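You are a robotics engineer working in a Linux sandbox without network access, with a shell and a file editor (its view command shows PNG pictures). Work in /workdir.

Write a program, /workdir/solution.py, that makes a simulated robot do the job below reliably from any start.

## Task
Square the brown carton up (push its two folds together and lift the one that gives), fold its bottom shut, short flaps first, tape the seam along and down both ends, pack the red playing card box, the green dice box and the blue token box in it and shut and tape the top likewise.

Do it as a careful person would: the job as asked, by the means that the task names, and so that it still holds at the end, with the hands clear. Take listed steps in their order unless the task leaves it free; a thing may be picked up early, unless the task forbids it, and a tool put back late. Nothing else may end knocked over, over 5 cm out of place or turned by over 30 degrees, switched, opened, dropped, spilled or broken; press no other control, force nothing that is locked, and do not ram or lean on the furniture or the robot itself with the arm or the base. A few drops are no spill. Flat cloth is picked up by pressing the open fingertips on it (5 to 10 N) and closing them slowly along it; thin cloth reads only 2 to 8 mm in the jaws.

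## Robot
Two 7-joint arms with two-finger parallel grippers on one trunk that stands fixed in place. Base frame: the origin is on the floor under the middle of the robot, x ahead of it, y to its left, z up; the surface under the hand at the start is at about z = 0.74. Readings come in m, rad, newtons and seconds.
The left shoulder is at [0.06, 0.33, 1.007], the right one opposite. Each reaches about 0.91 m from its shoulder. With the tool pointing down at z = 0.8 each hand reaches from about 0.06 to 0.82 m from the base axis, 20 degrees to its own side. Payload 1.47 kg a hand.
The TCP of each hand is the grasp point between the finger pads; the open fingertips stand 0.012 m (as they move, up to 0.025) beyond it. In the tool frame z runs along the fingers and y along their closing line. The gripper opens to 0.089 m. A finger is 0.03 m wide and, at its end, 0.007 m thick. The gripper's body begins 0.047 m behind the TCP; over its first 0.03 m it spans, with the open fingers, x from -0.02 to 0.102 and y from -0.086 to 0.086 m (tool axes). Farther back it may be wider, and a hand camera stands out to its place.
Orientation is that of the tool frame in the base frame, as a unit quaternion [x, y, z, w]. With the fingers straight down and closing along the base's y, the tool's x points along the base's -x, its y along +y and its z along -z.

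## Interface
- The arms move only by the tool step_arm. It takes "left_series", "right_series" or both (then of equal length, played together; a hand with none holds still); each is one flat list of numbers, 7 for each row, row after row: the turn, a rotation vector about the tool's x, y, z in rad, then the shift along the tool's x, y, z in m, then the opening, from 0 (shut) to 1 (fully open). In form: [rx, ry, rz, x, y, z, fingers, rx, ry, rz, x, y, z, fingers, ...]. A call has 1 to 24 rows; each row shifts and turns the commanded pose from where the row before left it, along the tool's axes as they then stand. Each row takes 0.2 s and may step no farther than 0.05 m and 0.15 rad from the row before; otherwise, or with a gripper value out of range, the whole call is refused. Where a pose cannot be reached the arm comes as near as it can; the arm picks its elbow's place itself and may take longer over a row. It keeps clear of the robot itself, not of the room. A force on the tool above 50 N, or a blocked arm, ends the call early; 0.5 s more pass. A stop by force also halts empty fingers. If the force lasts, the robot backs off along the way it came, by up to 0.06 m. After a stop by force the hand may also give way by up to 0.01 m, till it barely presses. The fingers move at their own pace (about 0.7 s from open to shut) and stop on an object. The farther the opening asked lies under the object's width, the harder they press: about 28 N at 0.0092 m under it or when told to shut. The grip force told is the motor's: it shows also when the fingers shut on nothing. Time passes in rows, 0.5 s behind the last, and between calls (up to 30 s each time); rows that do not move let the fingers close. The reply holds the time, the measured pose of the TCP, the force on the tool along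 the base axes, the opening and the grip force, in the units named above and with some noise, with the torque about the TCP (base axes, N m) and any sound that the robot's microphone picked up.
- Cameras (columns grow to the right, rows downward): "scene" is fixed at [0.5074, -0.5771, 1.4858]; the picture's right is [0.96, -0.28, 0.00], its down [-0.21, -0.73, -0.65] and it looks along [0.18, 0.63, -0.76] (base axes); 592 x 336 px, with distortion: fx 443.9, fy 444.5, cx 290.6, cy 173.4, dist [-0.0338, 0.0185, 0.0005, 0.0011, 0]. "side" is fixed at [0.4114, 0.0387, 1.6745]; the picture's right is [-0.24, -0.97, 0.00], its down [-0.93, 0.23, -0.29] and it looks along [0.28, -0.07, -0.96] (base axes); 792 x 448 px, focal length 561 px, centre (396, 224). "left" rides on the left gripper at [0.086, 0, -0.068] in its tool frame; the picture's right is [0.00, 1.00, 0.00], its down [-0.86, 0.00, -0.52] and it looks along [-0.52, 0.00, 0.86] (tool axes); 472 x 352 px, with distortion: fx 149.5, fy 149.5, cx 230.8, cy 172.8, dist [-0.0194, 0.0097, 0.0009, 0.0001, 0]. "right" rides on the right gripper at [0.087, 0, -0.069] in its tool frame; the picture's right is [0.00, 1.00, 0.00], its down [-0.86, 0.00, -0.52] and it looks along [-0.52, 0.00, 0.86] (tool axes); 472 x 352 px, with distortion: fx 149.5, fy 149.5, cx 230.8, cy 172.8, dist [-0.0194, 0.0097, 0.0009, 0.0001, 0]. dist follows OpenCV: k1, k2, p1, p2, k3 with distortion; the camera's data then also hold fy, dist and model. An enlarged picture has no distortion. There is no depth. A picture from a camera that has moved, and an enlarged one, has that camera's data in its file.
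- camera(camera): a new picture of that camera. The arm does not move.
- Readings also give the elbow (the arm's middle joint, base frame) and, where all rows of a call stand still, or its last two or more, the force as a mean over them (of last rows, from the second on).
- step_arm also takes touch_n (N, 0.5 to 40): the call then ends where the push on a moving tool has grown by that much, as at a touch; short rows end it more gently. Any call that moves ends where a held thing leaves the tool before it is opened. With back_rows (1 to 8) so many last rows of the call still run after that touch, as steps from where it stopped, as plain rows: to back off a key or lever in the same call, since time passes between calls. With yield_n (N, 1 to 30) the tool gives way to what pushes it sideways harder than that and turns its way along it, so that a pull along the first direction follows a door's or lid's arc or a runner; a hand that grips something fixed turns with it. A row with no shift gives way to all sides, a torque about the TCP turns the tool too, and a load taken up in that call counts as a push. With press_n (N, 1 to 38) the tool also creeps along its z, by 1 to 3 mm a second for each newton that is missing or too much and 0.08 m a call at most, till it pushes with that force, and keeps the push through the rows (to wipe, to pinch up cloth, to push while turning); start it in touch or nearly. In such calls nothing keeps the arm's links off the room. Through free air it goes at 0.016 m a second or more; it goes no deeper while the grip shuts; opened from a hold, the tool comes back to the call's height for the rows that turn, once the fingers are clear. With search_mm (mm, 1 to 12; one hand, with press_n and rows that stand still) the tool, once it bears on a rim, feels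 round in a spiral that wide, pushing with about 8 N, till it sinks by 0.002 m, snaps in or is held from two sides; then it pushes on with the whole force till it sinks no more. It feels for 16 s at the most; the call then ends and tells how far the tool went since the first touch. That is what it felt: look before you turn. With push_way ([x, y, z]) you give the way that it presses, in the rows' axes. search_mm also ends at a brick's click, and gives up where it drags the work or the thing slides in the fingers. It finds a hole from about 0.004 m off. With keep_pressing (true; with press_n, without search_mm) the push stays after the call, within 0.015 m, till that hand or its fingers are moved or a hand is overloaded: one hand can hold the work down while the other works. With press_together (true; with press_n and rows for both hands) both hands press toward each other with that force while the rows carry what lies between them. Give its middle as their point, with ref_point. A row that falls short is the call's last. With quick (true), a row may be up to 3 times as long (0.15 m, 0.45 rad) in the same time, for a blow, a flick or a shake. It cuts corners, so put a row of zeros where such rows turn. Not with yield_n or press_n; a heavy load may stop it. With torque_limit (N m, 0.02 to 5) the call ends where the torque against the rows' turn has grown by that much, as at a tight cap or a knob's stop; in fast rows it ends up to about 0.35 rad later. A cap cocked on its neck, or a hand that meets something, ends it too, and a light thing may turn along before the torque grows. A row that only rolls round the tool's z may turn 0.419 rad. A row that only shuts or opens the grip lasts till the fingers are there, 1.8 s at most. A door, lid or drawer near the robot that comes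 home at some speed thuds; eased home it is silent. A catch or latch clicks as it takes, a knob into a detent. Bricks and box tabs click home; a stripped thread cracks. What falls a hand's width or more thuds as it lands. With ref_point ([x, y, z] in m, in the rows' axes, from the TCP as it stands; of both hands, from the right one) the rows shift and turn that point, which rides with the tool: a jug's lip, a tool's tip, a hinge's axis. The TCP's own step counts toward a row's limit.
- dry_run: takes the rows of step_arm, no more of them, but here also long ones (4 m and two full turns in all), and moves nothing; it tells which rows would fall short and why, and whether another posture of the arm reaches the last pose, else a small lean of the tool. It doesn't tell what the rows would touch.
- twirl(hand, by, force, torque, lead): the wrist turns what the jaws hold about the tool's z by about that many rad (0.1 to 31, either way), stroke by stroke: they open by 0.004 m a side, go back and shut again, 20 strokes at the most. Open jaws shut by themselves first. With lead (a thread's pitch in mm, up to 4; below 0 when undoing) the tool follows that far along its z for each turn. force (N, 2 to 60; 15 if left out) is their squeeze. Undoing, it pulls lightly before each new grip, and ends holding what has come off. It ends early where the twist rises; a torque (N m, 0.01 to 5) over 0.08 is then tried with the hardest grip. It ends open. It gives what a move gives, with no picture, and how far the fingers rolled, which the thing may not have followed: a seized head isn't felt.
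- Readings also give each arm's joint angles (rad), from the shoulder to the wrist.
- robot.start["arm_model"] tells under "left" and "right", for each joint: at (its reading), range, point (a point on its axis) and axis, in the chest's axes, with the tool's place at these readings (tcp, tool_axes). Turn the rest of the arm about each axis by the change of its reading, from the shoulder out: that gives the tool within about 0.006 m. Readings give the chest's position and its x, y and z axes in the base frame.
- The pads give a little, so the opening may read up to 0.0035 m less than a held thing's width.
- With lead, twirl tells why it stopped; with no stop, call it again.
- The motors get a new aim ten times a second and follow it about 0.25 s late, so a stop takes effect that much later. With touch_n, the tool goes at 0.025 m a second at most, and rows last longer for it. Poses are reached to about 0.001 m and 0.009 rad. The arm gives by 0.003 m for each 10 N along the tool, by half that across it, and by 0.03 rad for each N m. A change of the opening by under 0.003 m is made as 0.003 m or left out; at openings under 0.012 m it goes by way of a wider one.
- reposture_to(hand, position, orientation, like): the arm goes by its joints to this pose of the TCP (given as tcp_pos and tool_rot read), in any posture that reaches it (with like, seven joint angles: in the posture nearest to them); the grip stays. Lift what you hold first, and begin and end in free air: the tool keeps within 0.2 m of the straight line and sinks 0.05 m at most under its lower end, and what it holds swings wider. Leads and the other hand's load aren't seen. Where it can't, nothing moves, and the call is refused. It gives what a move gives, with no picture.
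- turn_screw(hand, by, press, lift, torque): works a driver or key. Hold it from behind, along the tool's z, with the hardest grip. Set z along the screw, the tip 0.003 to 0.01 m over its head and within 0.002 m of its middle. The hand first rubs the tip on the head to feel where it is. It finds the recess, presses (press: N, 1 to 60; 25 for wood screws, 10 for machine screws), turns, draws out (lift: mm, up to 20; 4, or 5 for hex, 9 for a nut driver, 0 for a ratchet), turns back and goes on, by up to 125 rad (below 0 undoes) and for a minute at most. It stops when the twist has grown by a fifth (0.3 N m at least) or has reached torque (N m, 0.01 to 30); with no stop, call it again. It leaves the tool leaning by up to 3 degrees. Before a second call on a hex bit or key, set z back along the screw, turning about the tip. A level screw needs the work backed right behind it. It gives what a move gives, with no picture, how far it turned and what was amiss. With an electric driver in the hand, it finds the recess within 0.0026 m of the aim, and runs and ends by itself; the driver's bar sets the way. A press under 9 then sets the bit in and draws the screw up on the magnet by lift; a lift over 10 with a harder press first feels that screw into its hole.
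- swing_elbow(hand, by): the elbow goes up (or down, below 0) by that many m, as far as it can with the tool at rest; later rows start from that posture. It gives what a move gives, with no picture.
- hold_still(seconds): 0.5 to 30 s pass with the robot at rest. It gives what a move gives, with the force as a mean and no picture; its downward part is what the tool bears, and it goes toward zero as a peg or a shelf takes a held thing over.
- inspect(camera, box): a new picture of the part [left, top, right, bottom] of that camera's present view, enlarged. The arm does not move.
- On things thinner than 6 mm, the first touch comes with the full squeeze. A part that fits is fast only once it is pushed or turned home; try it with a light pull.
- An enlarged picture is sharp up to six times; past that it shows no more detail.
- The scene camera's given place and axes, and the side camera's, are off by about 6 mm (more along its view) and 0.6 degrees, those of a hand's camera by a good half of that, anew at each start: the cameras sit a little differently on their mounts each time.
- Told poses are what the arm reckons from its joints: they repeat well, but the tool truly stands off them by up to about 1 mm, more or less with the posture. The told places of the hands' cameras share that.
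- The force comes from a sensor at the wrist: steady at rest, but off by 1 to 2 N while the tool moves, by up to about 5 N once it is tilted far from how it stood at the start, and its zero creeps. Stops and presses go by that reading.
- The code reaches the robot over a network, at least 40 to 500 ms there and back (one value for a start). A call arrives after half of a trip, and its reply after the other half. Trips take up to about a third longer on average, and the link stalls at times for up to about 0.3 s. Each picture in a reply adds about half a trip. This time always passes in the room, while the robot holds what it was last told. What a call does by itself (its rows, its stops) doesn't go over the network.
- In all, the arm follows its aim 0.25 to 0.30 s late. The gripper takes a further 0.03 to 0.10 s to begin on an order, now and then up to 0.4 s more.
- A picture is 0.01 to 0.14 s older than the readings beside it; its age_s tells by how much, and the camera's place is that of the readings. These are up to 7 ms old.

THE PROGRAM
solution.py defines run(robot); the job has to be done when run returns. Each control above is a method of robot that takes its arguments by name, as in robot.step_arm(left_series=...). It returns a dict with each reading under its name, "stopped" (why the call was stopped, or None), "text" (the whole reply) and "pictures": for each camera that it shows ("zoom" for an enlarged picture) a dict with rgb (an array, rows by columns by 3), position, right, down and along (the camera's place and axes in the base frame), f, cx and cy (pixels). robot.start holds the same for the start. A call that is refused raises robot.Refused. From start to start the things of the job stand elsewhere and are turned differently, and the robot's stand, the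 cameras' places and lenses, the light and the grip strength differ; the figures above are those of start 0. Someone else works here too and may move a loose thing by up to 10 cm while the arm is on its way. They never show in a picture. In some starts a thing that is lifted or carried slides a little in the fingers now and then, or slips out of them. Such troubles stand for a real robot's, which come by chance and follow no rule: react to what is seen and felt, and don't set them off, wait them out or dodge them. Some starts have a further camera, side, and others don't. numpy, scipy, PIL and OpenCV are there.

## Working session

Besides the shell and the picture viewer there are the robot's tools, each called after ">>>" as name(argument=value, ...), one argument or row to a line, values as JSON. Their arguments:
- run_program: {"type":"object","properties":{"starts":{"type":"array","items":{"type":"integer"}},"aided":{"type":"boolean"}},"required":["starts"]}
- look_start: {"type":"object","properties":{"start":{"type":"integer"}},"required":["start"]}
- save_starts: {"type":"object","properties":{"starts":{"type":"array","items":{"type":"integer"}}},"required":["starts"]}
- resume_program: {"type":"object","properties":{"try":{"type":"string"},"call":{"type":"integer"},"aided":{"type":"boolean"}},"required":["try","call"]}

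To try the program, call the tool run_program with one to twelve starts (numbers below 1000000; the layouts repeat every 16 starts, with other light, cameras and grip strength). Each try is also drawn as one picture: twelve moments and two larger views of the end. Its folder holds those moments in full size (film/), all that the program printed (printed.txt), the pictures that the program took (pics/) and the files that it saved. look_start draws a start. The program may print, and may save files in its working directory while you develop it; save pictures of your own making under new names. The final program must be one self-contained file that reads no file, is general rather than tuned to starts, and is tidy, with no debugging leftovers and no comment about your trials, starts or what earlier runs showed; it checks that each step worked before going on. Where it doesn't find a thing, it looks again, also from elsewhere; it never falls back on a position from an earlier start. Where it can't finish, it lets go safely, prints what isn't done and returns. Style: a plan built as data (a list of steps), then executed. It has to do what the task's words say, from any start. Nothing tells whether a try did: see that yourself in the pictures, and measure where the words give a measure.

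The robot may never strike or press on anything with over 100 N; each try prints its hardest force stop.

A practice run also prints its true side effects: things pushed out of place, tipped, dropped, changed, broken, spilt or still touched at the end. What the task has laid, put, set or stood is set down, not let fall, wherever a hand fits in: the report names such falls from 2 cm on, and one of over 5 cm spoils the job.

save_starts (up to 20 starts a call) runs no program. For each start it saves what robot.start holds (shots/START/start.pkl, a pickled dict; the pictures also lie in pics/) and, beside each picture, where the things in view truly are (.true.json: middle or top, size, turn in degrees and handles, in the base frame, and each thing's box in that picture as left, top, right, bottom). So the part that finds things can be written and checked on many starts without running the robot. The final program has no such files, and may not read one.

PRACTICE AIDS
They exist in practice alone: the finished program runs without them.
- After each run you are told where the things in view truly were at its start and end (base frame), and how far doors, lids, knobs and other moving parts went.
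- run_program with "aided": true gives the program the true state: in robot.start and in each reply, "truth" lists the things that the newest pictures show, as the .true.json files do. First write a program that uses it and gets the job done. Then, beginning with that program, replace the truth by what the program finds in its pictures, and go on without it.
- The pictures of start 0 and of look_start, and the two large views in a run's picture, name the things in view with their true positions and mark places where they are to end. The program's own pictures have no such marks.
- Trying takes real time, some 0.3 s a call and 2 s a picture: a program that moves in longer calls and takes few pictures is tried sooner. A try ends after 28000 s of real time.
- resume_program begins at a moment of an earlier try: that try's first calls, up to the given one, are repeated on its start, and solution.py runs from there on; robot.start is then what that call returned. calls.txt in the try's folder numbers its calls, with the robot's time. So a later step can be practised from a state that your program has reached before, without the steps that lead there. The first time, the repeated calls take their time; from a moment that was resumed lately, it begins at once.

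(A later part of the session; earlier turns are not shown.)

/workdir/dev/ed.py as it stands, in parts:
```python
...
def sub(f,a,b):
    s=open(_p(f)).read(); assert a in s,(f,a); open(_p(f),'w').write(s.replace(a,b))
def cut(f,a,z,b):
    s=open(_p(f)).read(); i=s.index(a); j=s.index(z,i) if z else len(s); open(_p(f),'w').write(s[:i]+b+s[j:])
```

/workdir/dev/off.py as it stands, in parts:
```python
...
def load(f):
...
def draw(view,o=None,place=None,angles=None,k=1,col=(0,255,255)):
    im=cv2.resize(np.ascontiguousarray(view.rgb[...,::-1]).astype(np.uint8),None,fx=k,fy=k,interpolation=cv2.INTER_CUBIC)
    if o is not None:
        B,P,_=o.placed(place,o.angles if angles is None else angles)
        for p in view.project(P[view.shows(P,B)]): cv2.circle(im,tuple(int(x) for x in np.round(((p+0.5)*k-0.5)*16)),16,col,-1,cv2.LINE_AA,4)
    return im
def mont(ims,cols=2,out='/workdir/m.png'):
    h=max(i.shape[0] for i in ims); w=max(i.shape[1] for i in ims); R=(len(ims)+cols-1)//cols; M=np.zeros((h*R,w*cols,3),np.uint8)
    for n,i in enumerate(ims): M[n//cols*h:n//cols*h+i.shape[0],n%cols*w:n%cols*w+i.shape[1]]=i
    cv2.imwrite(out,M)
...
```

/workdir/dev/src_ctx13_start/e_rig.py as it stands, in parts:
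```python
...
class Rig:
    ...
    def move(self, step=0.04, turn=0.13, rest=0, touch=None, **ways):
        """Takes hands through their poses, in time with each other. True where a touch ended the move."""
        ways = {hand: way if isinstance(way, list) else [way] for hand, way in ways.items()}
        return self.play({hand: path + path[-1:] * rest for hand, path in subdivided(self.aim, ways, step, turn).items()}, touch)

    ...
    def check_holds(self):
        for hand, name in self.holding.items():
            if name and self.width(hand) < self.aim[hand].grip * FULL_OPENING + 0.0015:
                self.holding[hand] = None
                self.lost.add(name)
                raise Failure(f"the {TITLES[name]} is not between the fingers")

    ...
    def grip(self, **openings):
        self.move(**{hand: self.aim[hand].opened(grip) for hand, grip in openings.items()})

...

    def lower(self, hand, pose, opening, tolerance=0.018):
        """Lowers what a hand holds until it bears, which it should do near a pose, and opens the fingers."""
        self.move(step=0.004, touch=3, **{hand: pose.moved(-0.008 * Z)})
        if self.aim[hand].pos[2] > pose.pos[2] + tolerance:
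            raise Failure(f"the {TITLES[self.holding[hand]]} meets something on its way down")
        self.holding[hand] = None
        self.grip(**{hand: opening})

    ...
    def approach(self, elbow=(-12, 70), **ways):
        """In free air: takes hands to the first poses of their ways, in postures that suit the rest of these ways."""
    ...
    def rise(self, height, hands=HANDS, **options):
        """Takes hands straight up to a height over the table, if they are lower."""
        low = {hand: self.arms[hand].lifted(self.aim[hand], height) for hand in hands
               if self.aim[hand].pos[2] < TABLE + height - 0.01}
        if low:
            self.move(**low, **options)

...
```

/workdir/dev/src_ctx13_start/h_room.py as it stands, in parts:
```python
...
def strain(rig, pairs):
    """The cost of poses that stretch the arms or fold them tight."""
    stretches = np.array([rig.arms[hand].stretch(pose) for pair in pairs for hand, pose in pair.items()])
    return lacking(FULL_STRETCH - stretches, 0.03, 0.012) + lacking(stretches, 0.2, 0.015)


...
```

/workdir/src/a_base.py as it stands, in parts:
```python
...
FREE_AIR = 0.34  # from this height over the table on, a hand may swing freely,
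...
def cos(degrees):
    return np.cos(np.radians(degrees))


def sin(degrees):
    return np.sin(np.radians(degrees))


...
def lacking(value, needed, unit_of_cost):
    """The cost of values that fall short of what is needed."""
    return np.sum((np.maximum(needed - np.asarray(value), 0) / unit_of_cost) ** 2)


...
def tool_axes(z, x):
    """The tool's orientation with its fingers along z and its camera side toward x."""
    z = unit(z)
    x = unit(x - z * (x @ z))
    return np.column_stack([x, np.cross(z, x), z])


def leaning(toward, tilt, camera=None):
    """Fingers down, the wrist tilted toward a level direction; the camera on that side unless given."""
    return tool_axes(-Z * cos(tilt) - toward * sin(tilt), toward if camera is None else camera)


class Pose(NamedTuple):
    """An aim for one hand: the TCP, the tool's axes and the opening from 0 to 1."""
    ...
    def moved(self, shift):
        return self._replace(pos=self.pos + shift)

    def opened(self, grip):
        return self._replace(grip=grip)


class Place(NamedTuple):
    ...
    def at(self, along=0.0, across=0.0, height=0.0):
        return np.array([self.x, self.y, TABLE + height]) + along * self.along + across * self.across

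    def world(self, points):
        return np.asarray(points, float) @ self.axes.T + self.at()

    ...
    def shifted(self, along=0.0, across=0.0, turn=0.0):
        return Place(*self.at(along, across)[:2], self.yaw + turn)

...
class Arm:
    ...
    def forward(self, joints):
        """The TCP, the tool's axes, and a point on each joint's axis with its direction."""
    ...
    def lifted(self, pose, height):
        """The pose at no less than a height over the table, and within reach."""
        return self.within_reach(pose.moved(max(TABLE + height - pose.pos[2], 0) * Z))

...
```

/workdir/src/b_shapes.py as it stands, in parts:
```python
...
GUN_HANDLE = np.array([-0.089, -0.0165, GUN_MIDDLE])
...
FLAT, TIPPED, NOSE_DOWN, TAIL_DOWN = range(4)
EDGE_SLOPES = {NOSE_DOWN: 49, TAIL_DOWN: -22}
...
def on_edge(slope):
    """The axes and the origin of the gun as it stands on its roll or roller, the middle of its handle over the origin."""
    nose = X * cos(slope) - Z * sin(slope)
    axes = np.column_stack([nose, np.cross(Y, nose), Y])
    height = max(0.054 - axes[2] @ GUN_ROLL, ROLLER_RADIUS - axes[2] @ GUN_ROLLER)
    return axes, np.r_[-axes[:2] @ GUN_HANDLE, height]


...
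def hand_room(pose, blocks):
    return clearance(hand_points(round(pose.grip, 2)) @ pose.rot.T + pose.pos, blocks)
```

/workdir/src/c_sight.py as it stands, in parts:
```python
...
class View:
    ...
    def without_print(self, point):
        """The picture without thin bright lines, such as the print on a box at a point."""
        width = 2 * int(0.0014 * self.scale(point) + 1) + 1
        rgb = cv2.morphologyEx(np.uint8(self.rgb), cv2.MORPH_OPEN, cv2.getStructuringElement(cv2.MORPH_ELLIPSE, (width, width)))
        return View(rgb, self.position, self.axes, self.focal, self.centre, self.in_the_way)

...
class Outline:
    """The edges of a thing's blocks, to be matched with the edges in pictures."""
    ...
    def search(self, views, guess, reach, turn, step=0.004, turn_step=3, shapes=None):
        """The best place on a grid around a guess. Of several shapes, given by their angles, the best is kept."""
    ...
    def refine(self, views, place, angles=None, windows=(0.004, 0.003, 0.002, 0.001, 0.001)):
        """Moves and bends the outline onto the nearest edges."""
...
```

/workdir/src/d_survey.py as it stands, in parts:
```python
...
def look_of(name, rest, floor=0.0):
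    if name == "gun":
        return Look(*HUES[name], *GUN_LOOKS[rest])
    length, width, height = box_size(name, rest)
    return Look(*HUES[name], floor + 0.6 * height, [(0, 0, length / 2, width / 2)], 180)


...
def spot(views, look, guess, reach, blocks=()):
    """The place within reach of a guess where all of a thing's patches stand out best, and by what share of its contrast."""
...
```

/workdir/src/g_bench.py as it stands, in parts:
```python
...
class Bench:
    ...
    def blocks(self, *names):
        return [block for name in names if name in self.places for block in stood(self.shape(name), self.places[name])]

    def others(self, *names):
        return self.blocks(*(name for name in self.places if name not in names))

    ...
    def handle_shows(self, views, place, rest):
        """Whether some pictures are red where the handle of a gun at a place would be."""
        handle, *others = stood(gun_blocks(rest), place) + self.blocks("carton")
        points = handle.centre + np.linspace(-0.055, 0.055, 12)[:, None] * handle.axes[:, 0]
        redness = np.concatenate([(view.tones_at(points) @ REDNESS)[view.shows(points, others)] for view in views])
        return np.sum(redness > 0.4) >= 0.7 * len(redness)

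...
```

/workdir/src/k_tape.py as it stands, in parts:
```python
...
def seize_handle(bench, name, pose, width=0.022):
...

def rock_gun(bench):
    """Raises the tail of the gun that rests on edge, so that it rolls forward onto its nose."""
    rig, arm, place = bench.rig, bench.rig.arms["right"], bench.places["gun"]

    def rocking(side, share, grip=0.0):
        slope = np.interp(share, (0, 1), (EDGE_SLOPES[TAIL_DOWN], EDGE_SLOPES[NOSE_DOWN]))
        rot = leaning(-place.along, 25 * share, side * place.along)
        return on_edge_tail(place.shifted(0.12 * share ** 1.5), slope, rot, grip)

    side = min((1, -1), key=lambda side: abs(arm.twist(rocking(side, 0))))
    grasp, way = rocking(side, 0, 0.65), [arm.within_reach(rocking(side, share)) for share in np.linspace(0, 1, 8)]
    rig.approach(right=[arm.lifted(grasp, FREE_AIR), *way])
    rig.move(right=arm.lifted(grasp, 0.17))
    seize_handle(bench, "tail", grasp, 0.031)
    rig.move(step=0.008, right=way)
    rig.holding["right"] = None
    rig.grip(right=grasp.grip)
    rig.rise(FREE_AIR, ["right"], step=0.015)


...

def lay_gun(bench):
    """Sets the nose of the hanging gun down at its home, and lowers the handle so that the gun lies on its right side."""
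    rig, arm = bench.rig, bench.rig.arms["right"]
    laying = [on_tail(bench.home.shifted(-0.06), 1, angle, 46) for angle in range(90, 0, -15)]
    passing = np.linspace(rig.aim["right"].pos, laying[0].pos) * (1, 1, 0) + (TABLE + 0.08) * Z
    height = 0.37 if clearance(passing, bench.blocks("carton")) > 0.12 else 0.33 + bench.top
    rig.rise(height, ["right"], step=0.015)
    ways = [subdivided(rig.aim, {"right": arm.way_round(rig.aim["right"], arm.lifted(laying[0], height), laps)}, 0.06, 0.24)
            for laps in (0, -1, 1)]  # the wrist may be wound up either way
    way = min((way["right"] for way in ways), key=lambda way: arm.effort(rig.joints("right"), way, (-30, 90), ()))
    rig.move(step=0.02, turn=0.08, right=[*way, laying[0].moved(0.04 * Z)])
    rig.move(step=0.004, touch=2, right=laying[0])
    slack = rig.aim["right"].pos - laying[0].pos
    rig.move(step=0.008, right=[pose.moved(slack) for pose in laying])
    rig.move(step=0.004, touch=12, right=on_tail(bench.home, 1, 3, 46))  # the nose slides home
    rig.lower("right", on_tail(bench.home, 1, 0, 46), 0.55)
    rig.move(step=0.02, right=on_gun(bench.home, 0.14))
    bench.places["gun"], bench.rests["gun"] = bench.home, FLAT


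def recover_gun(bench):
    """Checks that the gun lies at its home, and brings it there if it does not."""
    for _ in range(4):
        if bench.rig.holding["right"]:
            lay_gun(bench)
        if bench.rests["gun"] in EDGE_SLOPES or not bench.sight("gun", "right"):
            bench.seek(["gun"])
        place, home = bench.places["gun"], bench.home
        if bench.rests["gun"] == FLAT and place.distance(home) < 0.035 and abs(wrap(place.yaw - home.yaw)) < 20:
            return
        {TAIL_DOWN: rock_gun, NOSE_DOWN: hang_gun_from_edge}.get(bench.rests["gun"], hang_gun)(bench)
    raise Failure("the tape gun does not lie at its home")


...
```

```bash
cd /workdir/dev; cat > t_conf.py <<'E'
from off import *
ims=[]
for n in (154,157,167,177,228,407):
    d=load('/workdir/runs/084_start90/shot_%04d_gun.pkl'%n); b=d['bench']; v0=d['views'][0]; known=b.places['gun']
    views=[v0.without_print(known.at())]; views[0].in_the_way+=b.blocks('carton')[:8]
    for reach in (0.025,):
      for rest in (FLAT,):
        look=look_of('gun',rest,0); place,contrast=spot(views,look,known,reach,b.blocks('red'))
        o=Outline(partial(b.shape_at,'gun',place,rest),spacing=.005); fit=o.refine(views,o.search(views,place,.018,12,.003,4))
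        print(n,v0.size,'f%.0f'%v0.focal,'contrast %.2f sup %.2f'%(contrast,fit.support),b.handle_shows(views,fit.place,rest),np.round(place,3),np.round(fit.place,3),'red',np.round(b.places['red'],3))
        ims.append(draw(v0,o,fit.place))
mont(ims,3)
E
python t_conf.py; sed -n '/^251 /,/^263 /p' ../runs/084_start90/log.txt | cut -c1-220
```

```text
154 [472 351] f162 contrast 0.72 sup 0.61 True [ 0.6   -0.596 20.   ] [ 0.596 -0.604 14.639] red [ 0.502 -0.027 30.685]
157 [472 351] f148 contrast 0.56 sup 0.55 True [ 0.604 -0.596 20.   ] [ 0.595 -0.605 14.494] red [ 0.502 -0.027 30.685]
167 [472 351] f148 contrast 0.58 sup 0.54 True [ 0.604 -0.595 20.   ] [ 0.594 -0.603 15.718] red [ 0.502 -0.027 30.685]
177 [472 351] f148 contrast 0.57 sup 0.55 True [ 0.606 -0.595 20.   ] [ 0.594 -0.603 16.337] red [ 0.502 -0.027 30.685]
228 [472 351] f148 contrast 0.55 sup 0.56 True [ 0.61  -0.595 20.   ] [ 0.594 -0.607 14.829] red [ 0.502 -0.027 30.685]
407 [472 351] f148 contrast 0.53 sup 0.52 True [ 0.601 -0.599 20.   ] [ 0.594 -0.609 12.045] red [ 0.502 -0.027 30.685]
251 SIGHT gun False rest0 [ 0.542  0.05  90.   ] err -68.0 477.0 56.0
251 SIGHT edge True 3 [ 0.538 -0.478 33.015] true [[0.533, -0.48, 0.772]] 18s
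252 t694 before>take_gun>recover_gun R F[-0.4 -0.1 -0.8] w58.1/0 e0.7 sw-0 q[ 0.   1.4 -0.9] 
253 t696 before>take_gun>recover_gun R F[-0.3 -0.1 -1. ] w58.1/0 e1.1 sw-2 q[ 0.   0.9 -1. ] 
254 t702 before>take_gun>recover_gun R F[-0.3 -0.2 -0.7] w58.1/0 e1.1 sw-7 q[ 0.2  0.6 -1.1] 
255 t704 before>take_gun>recover_gun R F[-1.5  0.  -0.4] w34.0/27 e1.0 sw-7 q[ 0.2  0.6 -1.1] 
256 t709 before>take_gun>recover_gun R F[-1.4 -0.6 -1.1] w34.0/28 e1.0 sw-2 q[ 0.4  0.7 -1.2] 
257 t712 before>take_gun>recover_gun R F[-0.3  0.  -4.1] w34.0/28 e2.6 sw-2 q[ 0.5  0.7 -1.2] 
258 t713 before>take_gun>recover_gun R F[-0.4 -0.5 -0.7] w57.8/0 e2.0 sw-2 q[ 0.5  0.7 -1.2] 
259 t715 before>take_gun>recover_gun R F[-0.5 -0.5 -1. ] w57.8/0 e2.6 sw-1 q[ 0.4  1.1 -1. ] 
260 t720 before>take_gun>recover_gun L F[ 0.4 -0.4  0. ] w88.8/0 e0.5 sw3 q[-0.   1.5  2.2] R F[-0.6 -0.1 -1.1] w88.4/0 e2.2 sw1 q[-0.   1.5  1.1] 
263 SIGHT gun False rest0 [ 0.582 -0.446 30.   ] err -3.0 1.0 -4.0
```

View /workdir/m.png

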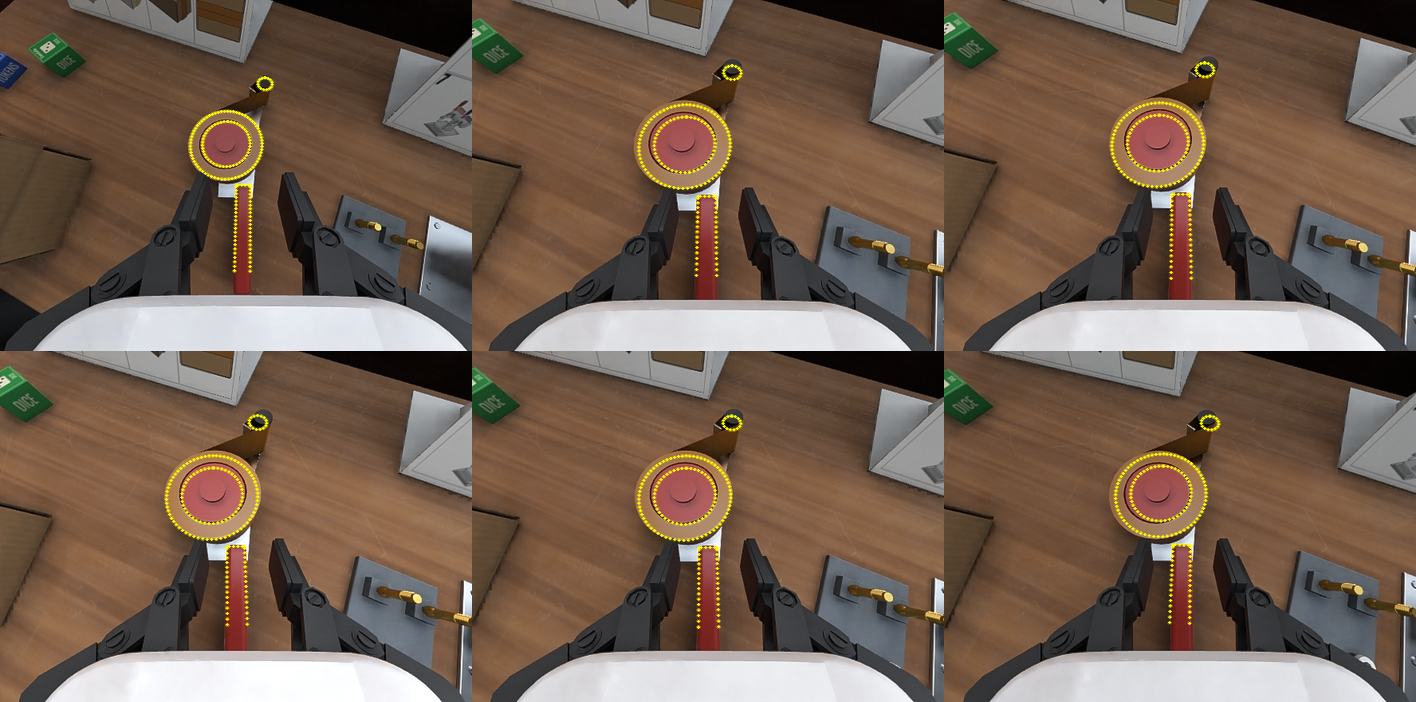

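```bash
cd /workdir; cat src/f_paths.py; grep -n "def strain" -A14 src/*.py; grep -n "def lacking" -A6 src/*.py; grep -n "def leaning" -A6 src/*.py;  grep -n "def tool_axes" -A8 src/*.py; grep "SIGHT\|TROUBLE\|FALL" runs/083*/log.txt | cut -c1-160 | head -30
```

```text
# ---------------------------------------------------------------------------- poses at the carton

def series(pairs):
    """Pairs of poses, one after the other, as a list for each hand."""
    return {hand: [pair[hand] for pair in pairs] for hand in HANDS}


def raised(pair, by):
    return {hand: pose.moved(by * Z) for hand, pose in pair.items()}


def over_end(place, hand, tilt):
    """A hand that leans out over its end of the carton, its camera on the right."""
    return leaning(SIDE[hand] * place.along, tilt, place.along)


def beside(place, height):
    """Both hands open above the carton's ends, their cameras looking at it."""
    return {"left": Pose(place.at(-0.17, -0.04, height), leaning(-place.along, 15, heading(35)), 1.0),
            "right": Pose(place.at(0.15, 0, height), leaning(place.along, 15), 1.0)}


def fingering(arm, point, gap):
    """Shut fingertips on top of a point, the hand leaning toward its shoulder as far as reach demands."""
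    back = (arm.shoulder - point) * (1, 1, 0)
    tilt = np.interp(np.linalg.norm(back), (0.55, 0.7, 0.86), (0, 18, 50))
    return touching(point, Z, leaning(unit(back), tilt, SIDE[arm.hand] * np.cross(Z, back)), 0.0, gap)


def on_flat(rig, flat, spots, gap):
    points = {hand: flat.at(along, 0, np.interp(along, (-0.17, -0.03), (0.007, 0.012))) for hand, along in zip(HANDS, spots)}
    return {hand: fingering(rig.arms[hand], point, gap) for hand, point in points.items()}


def at_fold(base, hand, along, height, tilt):
    """The inner corner of the shut fingertips at a point, measured from the middle of the wall that lies on the table."""
    rot = leaning(SIDE[hand] * base.along, tilt)
    return Pose(base.at(along, 0, height) - rot @ (-0.015, 0, tip_length(0)), rot, 0.0)


def on_folds(base, square, gaps):
    """The left hand behind the fold that stays and the right hand on the one that rises, with the walls opened to an angle."""
    tilt, (left, right) = np.interp(square, (45, 90), (5, 27)), np.broadcast_to(gaps, 2)
    rise = max(WIDTH * sin(square) + np.interp(square, (30, 90, 120), (0.0015, -0.0015, 0.0015)), 0.006)
    fold = LENGTH / 2 + WIDTH * cos(square)
    return {"left": at_fold(base, "left", -LENGTH / 2 - 1.2 * left, 0.033 * sin(tilt) - 0.0008, tilt),
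            "right": at_fold(base, "right", fold + 0.9 * right, rise, np.interp(square, (22, 75), (8, 0)))}


def clamping(place, height, rolled, hold, gap, grip=0.35):
    """Both hands on the carton's ends, `hold` (toward the robot, up) off its middle, its top rolled away by an angle.

    The right hand turns the carton with its spread fingers; one corner of the left fingertips is the pivot.
    """
    spin = turn_matrix(-np.radians(rolled) * place.along)
    middle = place.at(height=height) + spin @ (hold[1] * Z - hold[0] * place.across)
    wrist = spin @ (Z * cos(45) - place.across * sin(45))
    rots = {"left": leaning(-place.along, 42, heading(place.yaw + 130)),
            "right": tool_axes(-place.along * cos(51) - wrist * sin(51), -wrist)}
    return {hand: touching(middle + side * END * place.along, side * place.along, rots[hand], grip * (hand == "right"), gap)
            for hand, side in SIDE.items()}


def on_flap(hinge, out, fold, reach, rot, gap, face=1):
    """Shut fingertips on the outer face (or the inner one, -1) of a flap that is folded in by an angle."""
    if fold * face < 0:  # it leans toward the fingers and meets them with its edge
        fold, reach, gap = 0, reach - 1.2 * FLAP * (1 - cos(fold)), gap + FLAP * abs(sin(fold))
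    return touching(hinge + reach * (Z * cos(fold) - out * sin(fold)), face * (out * cos(fold) + Z * sin(fold)),
                    rot, 0.0, BOARD / 2 + gap)


def on_short_flaps(place, stance, folds, gap=0.0, reach=0.04):
    return {hand: on_flap(place.at(side * (END - BOARD / 2), 0, MIDDLE[stance] + SHORT_HINGE), side * place.along,
                          fold, reach, over_end(place, hand, np.interp(fold, (130, 178), (20, 3.5))), gap)
            for (hand, side), fold in zip(SIDE.items(), np.broadcast_to(folds, 2))}


def on_long_flaps(place, stance, folds, gap=0.0, reach=0.04, face=1, tilt=32):
    """The left hand on the near flap and the right hand on the far one."""
    return {hand: on_flap(place.at(0.018 * side, side * (FLANK - BOARD / 2), MIDDLE[stance] + LONG_HINGE), side * place.across,
                          fold, reach, over_end(place, hand, tilt), gap, face)
            for (hand, side), fold in zip(SIDE.items(), np.broadcast_to(folds, 2))}


def on_lid(place, stance, along, across, bearing, tilt, grip, gap):
    """The left hand's fingertips on the shut flaps, the wrist tilted to the left and turned to the far side by a bearing."""
    rot = leaning(heading(place.yaw + 180 - bearing), tilt, Z)
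    return touching(place.at(along, across, MIDDLE[stance] + LID), Z, rot, grip, gap)


def on_gun(place, lift=0.0, grip=0.55):
    """The right hand on the handle of the lying gun, tilted so that the handle's tail bears against its body."""
    return Pose(place.at(-0.055, GUN_HANDLE[1], GUN_MIDDLE + 0.0025 + lift), leaning(-place.along, 46, place.along), grip)


def carrying(held, origin, axes):
    """The hand's pose that gives a held thing an origin and axes."""
    rot = axes @ held.rot.T
    return Pose(origin - rot @ held.pos, rot, held.grip)


def taping(place, stance, held, along, height, lean, facing=0.0, push=0.0):
    """The right hand with the gun's roller at a point over the lid, the handle leaning the way it goes, to the left.

    The pose allows for the arm's give under a push on a surface that faces up (0), right (90) or left (-90).
    """
    nose = -Z * cos(lean) + place.along * sin(lean)
    axes = np.column_stack([nose, np.cross(nose, place.across), -place.across])
    force = -push * (Z * cos(facing) + place.along * sin(facing))
    swing = place.along * cos(lean - 10) + Z * sin(lean - 10)
    give = force * (0.0008, 0.0008, 0.0004) + 0.0012 * swing * (swing @ force)
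    return carrying(held, place.at(along, 0, MIDDLE[stance] + LID + height) + give - axes @ GUN_ROLLER, axes)


GUN_GRASP = on_gun(Place(0, 0, 0))
GUN_HELD = Pose((TABLE * Z - GUN_GRASP.pos) @ GUN_GRASP.rot, GUN_GRASP.rot.T, 0.0)
GUN_POINTS = edge_points([block._replace(rings=None) for block in gun_blocks()], 0.015) @ GUN_HELD.rot.T + GUN_HELD.pos


def gun_way(gun, carton, around):
    """From the gun's place to beside the carton, as low as the blocks around allow.

    The hand rolls half round on the way, which turns the gun nose down.
    """
    start, ready = on_gun(gun), taping(carton.shifted(END + 0.135, 0, -42), "upright", GUN_HELD, 0, 0, 5)
    lean = turn_vector(ready.rot @ turn_matrix(np.pi * Z) @ start.rot.T)
    way = []
    for share in np.linspace(0, 1, 9):
        rot = turn_matrix(share * lean) @ start.rot @ turn_matrix(-share * np.pi * Z)
        pose = Pose(start.pos + share * (ready.pos - start.pos), rot, 0.0)
        points = GUN_POINTS @ pose.rot.T + pose.pos
        lift = TABLE + 0.06 - points[:, 2].min()
        while lift < 0.25 and min(clearance(points + lift * Z, around), hand_room(pose.moved(lift * Z), around)) < 0.03:
            lift += 0.02
        way.append(pose.moved(lift * Z))
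    return way


def on_tail(place, side, raised_by, tilt, grip=0.0):
    """The hand on the tail of the gun's handle, raised by an angle about the nose; `side` is -1 for a tipped gun."""
    tail = turn_matrix(np.radians(raised_by) * place.across) @ (-0.277 * place.along + 0.026 * Z)
    rot = leaning(-place.along, tilt, side * place.along)
    return Pose(place.at(0.152, side * GUN_HANDLE[1], 0.004) + tail - 0.01 * rot[:, 2], rot, grip)


def on_edge_tail(place, slope, rot, grip=0.0, back=0.0):
    """The hand on the tail of the gun that stands on edge, or a little way `back` from it."""
    axes, origin = on_edge(slope)
    return Pose(place.world(origin + axes @ (GUN_HANDLE - (0.036 + back) * X)) - 0.01 * rot[:, 2], rot, grip)


class Grasp(NamedTuple):
    """How a hand holds a box of some size."""
    hand: str
    size: tuple
    turn: float         # of the line that the fingers close along, against the box
    tilt: float         # of the hand about that line
    offset: float       # from the box's middle
    turn_inside: float  # of that line against the carton

    def pose(self, place, lift=0.0, margin=0.0):
        """The hand at a box that stands `lift` above the table, with a margin between each finger and the box."""
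        place = place.shifted(turn=self.turn)
        grip = min((self.size[int(self.turn) // 90 % 2] + 2 * margin) / FULL_OPENING, 1.0)
        rot = leaning(place.across, self.tilt)
        tips = place.at(0, self.offset, lift + max(self.size[2] - 0.016, 0.005 + 0.015 * abs(sin(self.tilt))))
        return Pose(tips - rot[:, 2] * tip_length(0.63), rot, grip)


FLAPS_HOLD = (0.0, -0.04, -90, 35)   # along, across, bearing and tilt of the left hand: on both short flaps,
SEAM_HOLD = (-0.06, 0.0, 0, 36)      # on both long ones,
SIDE_HOLD = (-0.062, 0.061, 25, 50)  # and out of the gun's way
src/h_room.py:14:def strain(rig, pairs):
src/h_room.py-15-    """The cost of poses that stretch the arms or fold them tight."""
src/h_room.py-16-    stretches = np.array([rig.arms[hand].stretch(pose) for pair in pairs for hand, pose in pair.items()])
src/h_room.py-17-    return lacking(FULL_STRETCH - stretches, 0.03, 0.012) + lacking(stretches, 0.2, 0.015)
src/h_room.py-18-
src/h_room.py-19-
src/h_room.py-20-def crowding(bench, footprint, wanted, box_cost=np.inf):
src/h_room.py-21-    """The cost, as a function of its place, of bringing a footprint of blocks near the things on the table."""
src/h_room.py-22-    things = [(edge_points(bench.blocks(name), 0.012), *((0.01, box_cost) if name in BOXES else (0.005, np.inf)))
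src/h_room.py-23-              for name, place in bench.places.items() if name != "carton" and not bench.floor(name, place)]
src/h_room.py-24-    return lambda place: sum(min(lacking(clearance(place.local(points), footprint), wanted, weight), most)
src/h_room.py-25-                             for points, weight, most in things)
src/h_room.py-26-
src/h_room.py-27-
src/h_room.py-28-def overhang(bench, points, wanted):
src/a_base.py:61:def lacking(value, needed, unit_of_cost):
src/a_base.py-62-    """The cost of values that fall short of what is needed."""
src/a_base.py-63-    return np.sum((np.maximum(needed - np.asarray(value), 0) / unit_of_cost) ** 2)
src/a_base.py-64-
src/a_base.py-65-
src/a_base.py-66-def turn_vector(rot):
src/a_base.py-67-    return Rotation.from_matrix(rot).as_rotvec()
src/a_base.py:81:def leaning(toward, tilt, camera=None):
src/a_base.py-82-    """Fingers down, the wrist tilted toward a level direction; the camera on that side unless given."""
src/a_base.py-83-    return tool_axes(-Z * cos(tilt) - toward * sin(tilt), toward if camera is None else camera)
src/a_base.py-84-
src/a_base.py-85-
src/a_base.py-86-class Pose(NamedTuple):
src/a_base.py-87-    """An aim for one hand: the TCP, the tool's axes and the opening from 0 to 1."""
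src/a_base.py:74:def tool_axes(z, x):
src/a_base.py-75-    """The tool's orientation with its fingers along z and its camera side toward x."""
src/a_base.py-76-    z = unit(z)
src/a_base.py-77-    x = unit(x - z * (x @ z))
src/a_base.py-78-    return np.column_stack([x, np.cross(z, x), z])
src/a_base.py-79-
src/a_base.py-80-
src/a_base.py-81-def leaning(toward, tilt, camera=None):
src/a_base.py-82-    """Fingers down, the wrist tilted toward a level direction; the camera on that side unless given."""
123 TROUBLE None 
127 FALL 8
129 SIGHT gun True rest2 [  0.737  -0.553 348.22 ] err 242.8 -34.8 -63.8
133 SIGHT gun False rest2 [  0.737  -0.553 348.22 ] err 242.8 -34.8 -63.8
133 TROUBLE Failure('the tape gun is not where it was') come_to_fallen_gun:1769<hang_gun_from_edge:1823<recover_gun:1860<take_gun:1869
137 SIGHT gun False rest2 [  0.737  -0.553 348.22 ] err 242.8 -34.8 -63.8
142 SIGHT gun False rest0 [ 0.438 -0.59  40.   ] err -56.0 -72.0 -12.0
143 SIGHT gun False rest1 [  0.486   0.042 300.   ] err -8.0 560.0 -112.0
144 SIGHT gun False rest2 [ 0.45  -0.606 50.   ] err -44.0 -88.0 -2.0
145 SIGHT gun True rest3 [ 0.439 -0.597 53.498] err -55.0 -78.9 1.5
149 SIGHT gun False rest3 [ 0.439 -0.597 53.498] err -55.0 -78.9 1.5
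149 TROUBLE Failure('the tape gun is not where it was') come_to_fallen_gun:1769<rock_gun:1796<recover_gun:1860<take_gun:1869
153 SIGHT gun True rest3 [ 0.42  -0.606 50.69 ] err -73.8 -88.4 -1.3
157 SIGHT gun True rest2 [ 0.417 -0.613 54.412] err -76.8 -95.2 2.4
157 TROUBLE Failure('the tape gun is not where it was') come_to_fallen_gun:1769<rock_gun:1796<recover_gun:1860<take_gun:1869
187 SIGHT gun False rest2 [ 0.417 -0.613 54.412] err -76.8 -95.2 2.4
192 SIGHT gun False rest0 [  0.502   0.242 190.   ] err 8.0 760.0 138.0
193 SIGHT gun True rest3 [ 0.44  -0.596 53.354] err -54.2 -77.7 1.4
197 SIGHT gun False rest3 [ 0.44  -0.596 53.354] err -54.2 -77.7 1.4
197 TROUBLE Failure('the tape gun is not where it was') come_to_fallen_gun:1769<rock_gun:1796<recover_gun:1860<take_gun:1869
```

```bash
cd /workdir/dev; cat ed.py; cat t_edge2.py; sed -n 1,60p fake.py | head -70
```

```text
def _p(f): return '/workdir/src/'+f+('' if f.endswith('.py') else '.py')
def sub(f,a,b):
    s=open(_p(f)).read(); assert a in s,(f,a); open(_p(f),'w').write(s.replace(a,b))
def cut(f,a,z,b):
    s=open(_p(f)).read(); i=s.index(a); j=s.index(z,i) if z else len(s); open(_p(f),'w').write(s[:i]+b+s[j:])
from fake import *
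import off
def trial(n,p):
    b=layout(n); b.stance='on flaps'; b.angles[:]=(90,42,87,42,87); b.carton=work_place(b); b.home=b.places['gun']; next(b.overviews())
    b.places['gun']=Place(*p); b.rests['gun']=ON_EDGE
    if clearance(edge_points(b.blocks('gun')),b.others('gun'))<.005: return '  - '
    del LOGS[:]
    try: off.hang_gun_from_edge(b)
    except Failure as e: return ' H! '
    try: off.lay_gun(b)
    except Failure as e: return ' L! '
    R=[e for e in LOGS if e['h']=='right']; blocks=b.blocks('carton','leaflet')
    return '%4d'%(1e3*min(min(hand_room(e['pose'].opened(round(float(e['pose'].grip),1)),blocks),clearance(b.rig.arms['right'].links(e['q']),blocks)-LINK_RADIUS) for e in R[::3]))
n=int(sys.argv[1]); g=L[n]['gun']; print('yaw',*range(-180,180,30))
for dx,dy in ((.105,.08),(0,.08),(-.1,.08),(0,0)):
    print(np.round((g[0]+dx,g[1]+dy),2),*[trial(n,(g[0]+dx,g[1]+dy,yaw)) for yaw in range(-180,180,30)],flush=True)
"""kinematic dry run: python fake.py layouts [v] [stop=n]"""
from off import *
import traceback
L=pickle.load(open('/workdir/dev/layouts.pkl','rb'))
START=pickle.load(open('/workdir/shots/9/start.pkl','rb'))
WEIGHT=np.ones(7); LOGS=[]; VERB='v' in sys.argv
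class Fake:
    class Refused(Exception): pass
    def __init__(s):
        s.start=START; s.rep=[]; s.arms={h:Arm(h,START['arm_model'][h],np.array(START['chest position'])) for h in HANDS}
        s.q={h:np.array(START[h+'_joint angles']) for h in HANDS}; s.g=dict(left=1,right=1); s.t=0
        s.cmd={h:s.arms[h].forward(s.q[h])[:2] for h in HANDS}; s.start=dict(START,**s.reply())
    def reply(s,text=''):
        r=dict(t=s.t,text=text,stopped=None)
        for h in HANDS:
            p,R=s.arms[h].forward(s.q[h])[:2]
            r.update({h+'_tcp_pos':p,h+'_tool_rot':Rotation.from_matrix(R).as_quat(),h+'_wrist_force':np.zeros(3),h+'_gripper_width':s.g[h]*FULL_OPENING,h+'_joint angles':s.q[h]})
        return r
    def where(s): return '>'.join([f.name for f in traceback.extract_stack() if f.filename=='<string>' and f.name not in('play','move','call','shift','grip','perform','<lambda>')])
    def note(s,h):
        a=s.arms[h]; q=s.q[h]; p,R,P,_=a.forward(q)
        LOGS.append(dict(w=s.w,h=h,q=q,sw=a.swivel(q),P=P,pose=Pose(p,R,s.g[h]),room=np.minimum(q-a.limits[:,0],a.limits[:,1]-q)))
        if s.check: s.check(LOGS[-1])
    check=None
    def step_arm(s,**a):
        rows={h:np.reshape(a[h+'_series'],(-1,7)) for h in HANDS if h+'_series' in a}; s.w=s.where()
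        for i in range(len(next(iter(rows.values())))):
            s.t+=.2
            for h,r in rows.items():
                p,R=s.cmd[h]; p,R=s.cmd[h]=p+R@r[i,3:6],R@turn_matrix(r[i,:3]); s.g[h]+=np.clip(r[i,6]-s.g[h],-.28,.28); arm=s.arms[h]; q=s.q[h]
                for k in range(25):
                    pos,rot,P,A=arm.forward(q); e=np.r_[p-pos,turn_vector(R@rot.T)]
                    if np.linalg.norm(e)<2e-4: break
                    J=np.vstack([np.cross(A,pos-P).T,A.T])*WEIGHT; dq=WEIGHT*(J.T@np.linalg.solve(J@J.T+1e-4*np.eye(6),e))
                    q=np.clip(q+dq*min(1,.1/abs(dq).max()),arm.limits[:,0],arm.limits[:,1])
                s.q[h]=q; s.note(h)
                if np.linalg.norm(e)>.004:
                    print('   SHORT',s.w,h,np.round(q,1)); s.cmd[h]=(pos,rot); return s.reply('out of reach')
        s.t+=.7; s.say(rows); return s.reply()
    def say(s,hs):
        if VERB: print(s.w,*['%s sw%.0f %s'%(h[0],s.arms[h].swivel(s.q[h]),np.round(s.q[h],1)) for h in hs])
    def reposture_to(s,hand,position,orientation,like):
        s.w=s.where(); q0=s.q[hand]; s.rep.append(s.w.split('>')[0][:6]+hand[0].upper())
        for k in np.linspace(0,1,9)[1:]: s.q[hand]=q0+k*(np.array(like)-q0); s.note(hand)
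        s.cmd[hand]=s.arms[hand].forward(s.q[hand])[:2]; s.t+=3; s.say([hand]); return s.reply()
def layout(n):
    l=L[n]; b=Bench(Rig(Fake())); b.front=Place(*l['front']); b.places={k:Place(*l[k]) for k in('leaflet','gun','carton',*BOXES)}
    b.places['carton']=b.carton._replace(yaw=wrap(b.carton.yaw+90)-90); b.leftmost=max(b.front.local(b.places[k].at())[1] for k in BOXES); return b
Bench.sight_carton=lambda s,*a,**k:s.doubts.clear() or True; Bench.sight=lambda *a,**k:True; Rig.picture=lambda *a,**k:None
def _bear(s,poses_at,gap,*a): s.move(**poses_at(max(np.max(gap),-.004))); return np.broadcast_to(gap,len(poses_at(0)))
Rig.bear=_bear; Rig.check_holds=lambda s:None; Rig.width=lambda s,h:.022
import off; off.seam_is_taped=lambda b:True; off.print=print
Bench.in_hand=lambda s,hand,g,*a: Pose((TABLE*Z-g.pos)@g.rot,g.rot.T,s.rig.aim[hand].grip)
class Loud(list):
    def __contains__(s,x): return True
def _force(s,hand):
    f=sys._getframe(1)
    if f.f_code.co_name=='roll_along': l=f.f_locals; return 6.5*(Z*cos(l['facing'])+l['place'].along*sin(l['facing']))
    return np.zeros(3)
Rig.force=_force
```

```bash
cd /workdir/dev
python - <<'E'
from ed import *
cut('k_tape','def rock_gun','def lay_gun','''def raise_tail(bench):
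    """Rolls the gun that stands on edge forward: from its tail onto its nose, or from there till it hangs."""
    rig, arm, rest = bench.rig, bench.rig.arms["right"], bench.rests["gun"]

    def cost(tilt):
        way = tail_way(bench.places["gun"], rest, tilt)
        return (strain(rig, [{"right": pose} for pose in way[:None if rest == TAIL_DOWN else 2]]) + (tilt / 30) ** 2
                + lacking([hand_room(pose, [TABLE_TOP, *bench.others("gun")]) for pose in way], 0.03, 0.005))

    tilt = min(range(-45, 46, 15), key=cost)
    before, grasp, *rising = map(arm.within_reach, tail_way(bench.places["gun"], rest, tilt))
    rig.approach(right=[arm.lifted(before, FREE_AIR), before, grasp, *rising])
    rig.move(step=0.02, right=before)
    seize_handle(bench, "tail", grasp, 0.032 if rest == TAIL_DOWN else 0.022)
    rig.move(step=0.012, right=rising)
    if rest == TAIL_DOWN:
        rig.lower("right", rising[-1], grasp.grip)
        rig.rise(FREE_AIR, ["right"], step=0.015)


''')
sub('k_tape','''        {TAIL_DOWN: rock_gun, NOSE_DOWN: hang_gun_from_edge}.get(bench.rests["gun"], hang_gun)(bench)
''','''        (raise_tail if bench.rests["gun"] in EDGE_SLOPES else hang_gun)(bench)
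''')
cut('f_paths','def on_edge_tail','class Grasp','''def tail_way(place, rest, tilt):
    """The hand's way to the tail of the gun that stands on edge, and on with it as the gun rolls forward."""
    def pose(slope):
        axes, origin = on_edge(slope)
        nose = place.axes @ axes[:, 0]
        rot = (tool_axes(nose * cos(tilt) - place.across * sin(tilt), place.across) if rest == NOSE_DOWN
               else leaning(place.along, slope - 13 - tilt / 2, place.along))
        tail = place.shifted(0.001 * (slope - EDGE_SLOPES[rest])).world(origin + axes @ (GUN_HANDLE - 0.036 * X))
        return Pose(tail - 0.01 * rot[:, 2], rot, 0.0)

    grasp, *rising = map(pose, np.linspace(EDGE_SLOPES[rest], 90 if rest == NOSE_DOWN else EDGE_SLOPES[NOSE_DOWN], 6))
    return [grasp.opened(0.65).moved(-back * grasp.rot[:, 2]) for back in (0.08, 0)] + rising


''')
E
grep -n "TABLE_TOP\|^TABLE\|^FREE_AIR" ../src/*.py; sed -n '/^class Arm/,$p' ../src/a_base.py | grep -n "def within_reach" -A14
```

```text
../src/a_base.py:23:TABLE = 0.74
../src/a_base.py:24:FREE_AIR = 0.34  # from this height over the table on, a hand may swing freely,
../src/k_tape.py:70:                + lacking([hand_room(pose, [TABLE_TOP, *bench.others("gun")]) for pose in way], 0.03, 0.005))
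58:    def within_reach(self, pose):
59-        """The pose, drawn level toward the shoulder as far as need be."""
60-        for _ in range(40):
61-            if self.stretch(pose) < FULL_STRETCH - 0.015:
62-                break
63-            pose = pose.moved(0.01 * unit((self.shoulder - pose.pos) * (1, 1, 0)))
64-        return pose
65-
66-    def lifted(self, pose, height):
67-        """The pose at no less than a height over the table, and within reach."""
68-        return self.within_reach(pose.moved(max(TABLE + height - pose.pos[2], 0) * Z))
69-
70-    def postures(self, pose, swivel):
71-        """The sets of joint angles that give a pose with the elbow swung out by an angle."""
72-        bearing = np.radians(yaw_of(pose.pos - 0.247 * pose.rot[:, 2] - self.shoulder))
```

```bash
cd /workdir/dev; python - <<'E'
from ed import *
cut('k_tape','def raise_tail','def lay_gun','''def raise_tail(bench):
    """Rolls the gun that stands on edge forward: from its tail onto its nose, or from there till it hangs."""
    rig, arm, rest = bench.rig, bench.rig.arms["right"], bench.rests["gun"]

    def cost(tilt):
        way = tail_way(arm, bench.places["gun"], rest, tilt)
        return (strain(rig, [{"right": pose} for pose in way]) + (tilt / 30) ** 2
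                + lacking([hand_room(pose, bench.others("gun")) for pose in way], 0.03, 0.005))

    before, grasp, *rising = tail_way(arm, bench.places["gun"], rest, min(range(-45, 46, 15), key=cost))
    rig.approach(right=[arm.lifted(before, FREE_AIR), before, grasp, *rising])
    rig.move(step=0.02, right=before)
    seize_handle(bench, "tail", grasp, 0.032 if rest == TAIL_DOWN else 0.022)
    rig.move(step=0.012, turn=0.08, right=rising)
    if rest == TAIL_DOWN:
        rig.release("right", grasp.grip)


''')
sub('f_paths','def tail_way(place,','def tail_way(arm, place,')
sub('f_paths',"for back in (0.08, 0)] + rising","for back in (0.08, 0)] + list(map(arm.within_reach, rising))")
sub('e_rig','''        self.holding[hand] = None
        self.grip(**{hand: opening})
''','''        self.release(hand, opening)
''')
sub('e_rig','''    def lower(self''','''    def release(self, hand, opening):
        self.holding[hand] = None
        self.grip(**{hand: opening})

    def lower(self''')
E
grep -n "holding\[.*\] = None" ../src/*.py
sed -i 's/ON_EDGE/REST/; s/off.hang_gun_from_edge/off.raise_tail/; s/    try: off.lay_gun(b)/    try: REST==NOSE_DOWN and off.lay_gun(b)/; s/^n=int(sys.argv\[1\])/REST=int(sys.argv[2]); n=int(sys.argv[1])/' t_edge2.py
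(python t_edge2.py 10 3 > /tmp/e1 2>&1 &  python t_edge2.py 10 2 > /tmp/e2 2>&1 & python t_edge2.py 12 3 > /tmp/e3 2>&1 & python t_edge2.py 12 2 > /tmp/e4 2>&1; wait); grep -hv SHORT /tmp/e[1-4]; nproc
```

```text
../src/e_rig.py:81:                self.holding[hand] = None
../src/e_rig.py:112:        self.holding[hand] = None
../src/k_tape.py:43:        rig.holding["right"] = None
yaw -180 -150 -120 -90 -60 -30 0 30 60 90 120 150
[ 0.7  -0.52]  H!   H!   H!   H!   H!    -    -    -   H!   H!   H!   H! 
[ 0.6  -0.52]  H!   H!   H!   H!   H!   H!   H!   H!   H!   H!    -   H! 
[ 0.5  -0.52]  H!   H!   H!   H!   H!   H!   H!   H!   H!    -    -   H! 
[ 0.6 -0.6]  H!   H!   H!   H!   H!   H!   H!   H!   H!   H!   H!   H! 
yaw -180 -150 -120 -90 -60 -30 0 30 60 90 120 150
[ 0.7  -0.52]  H!    85  105   91   77   -    -    -   140  128  105  H! 
[ 0.6  -0.52]  H!    94   78   59   36   68   74  119  154  142  143  H! 
[ 0.5  -0.52]   56   63   49   19   28   47   79  130  129   -   130  133
[ 0.6 -0.6]  H!   123  119   90  108  125  122  152  154  152  154  H! 
yaw -180 -150 -120 -90 -60 -30 0 30 60 90 120 150
[ 0.76 -0.33]  H!   H!   H!   H!   H!   H!   H!    -    -   H!   H!   H! 
[ 0.66 -0.33]   -   H!   H!   H!   H!   H!   H!   H!   H!   H!    -    - 
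[ 0.56 -0.33]   -   H!   H!    -    -    -   H!   H!   H!    -    -    - 
[ 0.66 -0.41]  H!   H!   H!   H!   H!   H!   H!   H!   H!   H!    -    - 
yaw -180 -150 -120 -90 -60 -30 0 30 60 90 120 150
[ 0.76 -0.33]  H!   H!    51   44   41   41   40   -    -    46   51  H! 
[ 0.66 -0.33]  H!    45   44   45   33   30   40   33   35   47   48   - 
[ 0.56 -0.33]   -    35   13    0   -1   -1   21   29   -    -    -    - 
[ 0.66 -0.41]  H!    47   43   45   32   49   48   46   44   51   -   H! 
2
```

```bash
cd /workdir/dev; sed -i 's/^REST=int(sys.argv\[2\]);/REST=int(sys.argv[2]); Rig.width=lambda s,h:.034 if REST==3 else .022\nn=0;/' t_edge2.py
(python t_edge2.py 10 3 > /tmp/e1 2>&1 &  python t_edge2.py 12 3 > /tmp/e3 2>&1; wait); grep -hv SHORT /tmp/e[13]
```

```text
yaw -180 -150 -120 -90 -60 -30 0 30 60 90 120 150
[ 0.7  -0.52]  H!   H!    17   35   26   -    -    -    54   32  H!   H! 
[ 0.6  -0.52]  101   88   43   25   23   37   82  104   95   35   -    37
[ 0.5  -0.52]   89   39   42   30   31   27   76   81   40   -    -    63
[ 0.6 -0.6]  111  111   61   31   32   85  142  141  155   68   54  106
yaw -180 -150 -120 -90 -60 -30 0 30 60 90 120 150
[ 0.76 -0.33]  H!   H!   H!    46   34  -18   10   -    -    98  H!   H! 
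[ 0.66 -0.33]   -    41   54   29    5   -1    0   14   44   56   -    - 
[ 0.56 -0.33]   -    -1   -4   -    -    -   -24   -1    1   -    -    - 
[ 0.66 -0.41]   68  100   71   23   33   36   34   90  106   82   -    - 
```

```bash
cd /workdir/dev; ls -t *.py | head -20 | tr '\n' ' '; cat pics.py; grep -l handle_shows *.py | grep -v solution
```

```text
t_edge2.py t_conf.py t_red.py harness.py x_fall.py t_edge.py x_lost.py fake.py gunheld.py t_slide.py wayplot.py x_carry.py flats.py pics.py solution_078.py x_slid.py solution_075.py x_slide.py solution_074.py seams.py """views from the pictures of final-build runs (hand pose rebuilt from the camera data)"""
from off import *
import json
def pic(f):
    j=json.load(open(f[:-4]+'.json')); j['rgb']=cv2.imread(f)[...,::-1].copy(); return j
def zooms(d): return sorted(glob.glob('/workdir/runs/'+d+'/pics/*zoom.png'))
def hview(f,hand,grip=1.):
    s=pic(f[:-12]+'000_%s.png'%hand); M=np.diag([-1.,1,-1])@np.column_stack([s['right'],s['down'],s['along']]); j=pic(f)
    R=np.column_stack([j['right'],j['down'],j['along']])@M.T; v=View.of(j)
    v.pose=Pose(np.array(j['position'])-R@np.array([.0865,0,-.0685]),R,grip); v.hand=hand; v.in_the_way=hand_blocks(v.pose)[1:]; return v
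def pair(fs):
    vs=[hview(f,h) for f,h in zip(fs,HANDS)]; w=vs[0].in_the_way+vs[1].in_the_way
    for v in vs: v.in_the_way=w
    return vs
def dirs(*pats): return [d.split('/')[-1] for p in pats for d in sorted(glob.glob('/workdir/runs/'+p))]
t_conf.py
t_red.py
```

```bash
cd /workdir/dev; cat t_red.py; head -c 600 ../runs/078_start93/calls.txt; ls ../runs/078_start88/pics | head -30 | tr '\n' ' '; cat ../runs/078_start88/pics/$(ls ../runs/078_start88/pics | grep json | sed -n 8p)
```

```text
"""does handle_shows hold on every picture in which the gun was rightly sighted?"""
from off import *
out=[]
for f in shots('0[5-7]*/shot_*_gun'):
    try: d=load(f); b=d['bench']; T=d['T'].get('red tape gun'); p=b.places['gun']
    except Exception as e: continue
    if not T or np.hypot(p.x-T['centre'][0],p.y-T['centre'][1])>.015: continue
    rest=int(getattr(b,'tipped',{}).get('gun') or 0); v=d['views'][0].without_print(p.at()); H,*O=stood(gun_blocks(rest),p)+b.blocks('carton')
    P=H.centre+np.linspace(-.055,.055,12)[:,None]*H.axes[:,0]; r=(v.tones_at(P)@REDNESS)[v.shows(P,O)]
    out.append((np.quantile(r,.3) if len(r) else 9,len(r),f[14:]))
print(len(out)); [print('%.2f %d %s'%o) for o in sorted(out)[:8]]
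1 5.6 s step_arm
2 9.8 s step_arm
3 10.2 s inspect
4 10.9 s inspect
5 15.3 s step_arm
6 15.8 s inspect
7 16.6 s inspect
8 19.2 s step_arm
9 19.6 s inspect
10 20.5 s inspect
11 23.3 s step_arm
12 23.7 s inspect
13 24.6 s inspect
14 26.2 s step_arm
15 27.6 s step_arm
16 31.6 s step_arm
17 32.0 s inspect
18 32.7 s inspect
19 37.1 s step_arm
20 37.5 s inspect
21 38.4 s inspect
22 41.0 s step_arm
23 41.4 s inspect
24 42.2 s inspect
25 45.0 s step_arm
26 45.6 s inspect
27 46.4 s inspect
28 48.0 s step_arm
29 49.4 s step_arm
30 53.5 s step_arm
31 53.9 s inspect
32 54.5 s inspect
33 59.2 s step_arm
34000_left.json 000_left.png 000_right.json 000_right.png 000_scene.json 000_scene.png 000_side.json 000_side.png 005_zoom.json 005_zoom.png 006_zoom.json 006_zoom.png 009_zoom.json 009_zoom.png 010_zoom.json 010_zoom.png 012_zoom.json 012_zoom.png 013_zoom.json 013_zoom.png 016_zoom.json 016_zoom.png 017_zoom.json 017_zoom.png 021_zoom.json 021_zoom.png 022_zoom.json 022_zoom.png 023_zoom.json 023_zoom.png {"position": [0.4933, -0.4488, 1.1309], "right": [-0.7558, 0.6548, 0.0033], "down": [0.5622, 0.6464, 0.5158], "along": [0.3357, 0.3917, -0.8567], "f": 350.9, "cx": 184.4, "cy": 251.2, "age_s": 0.097}
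```

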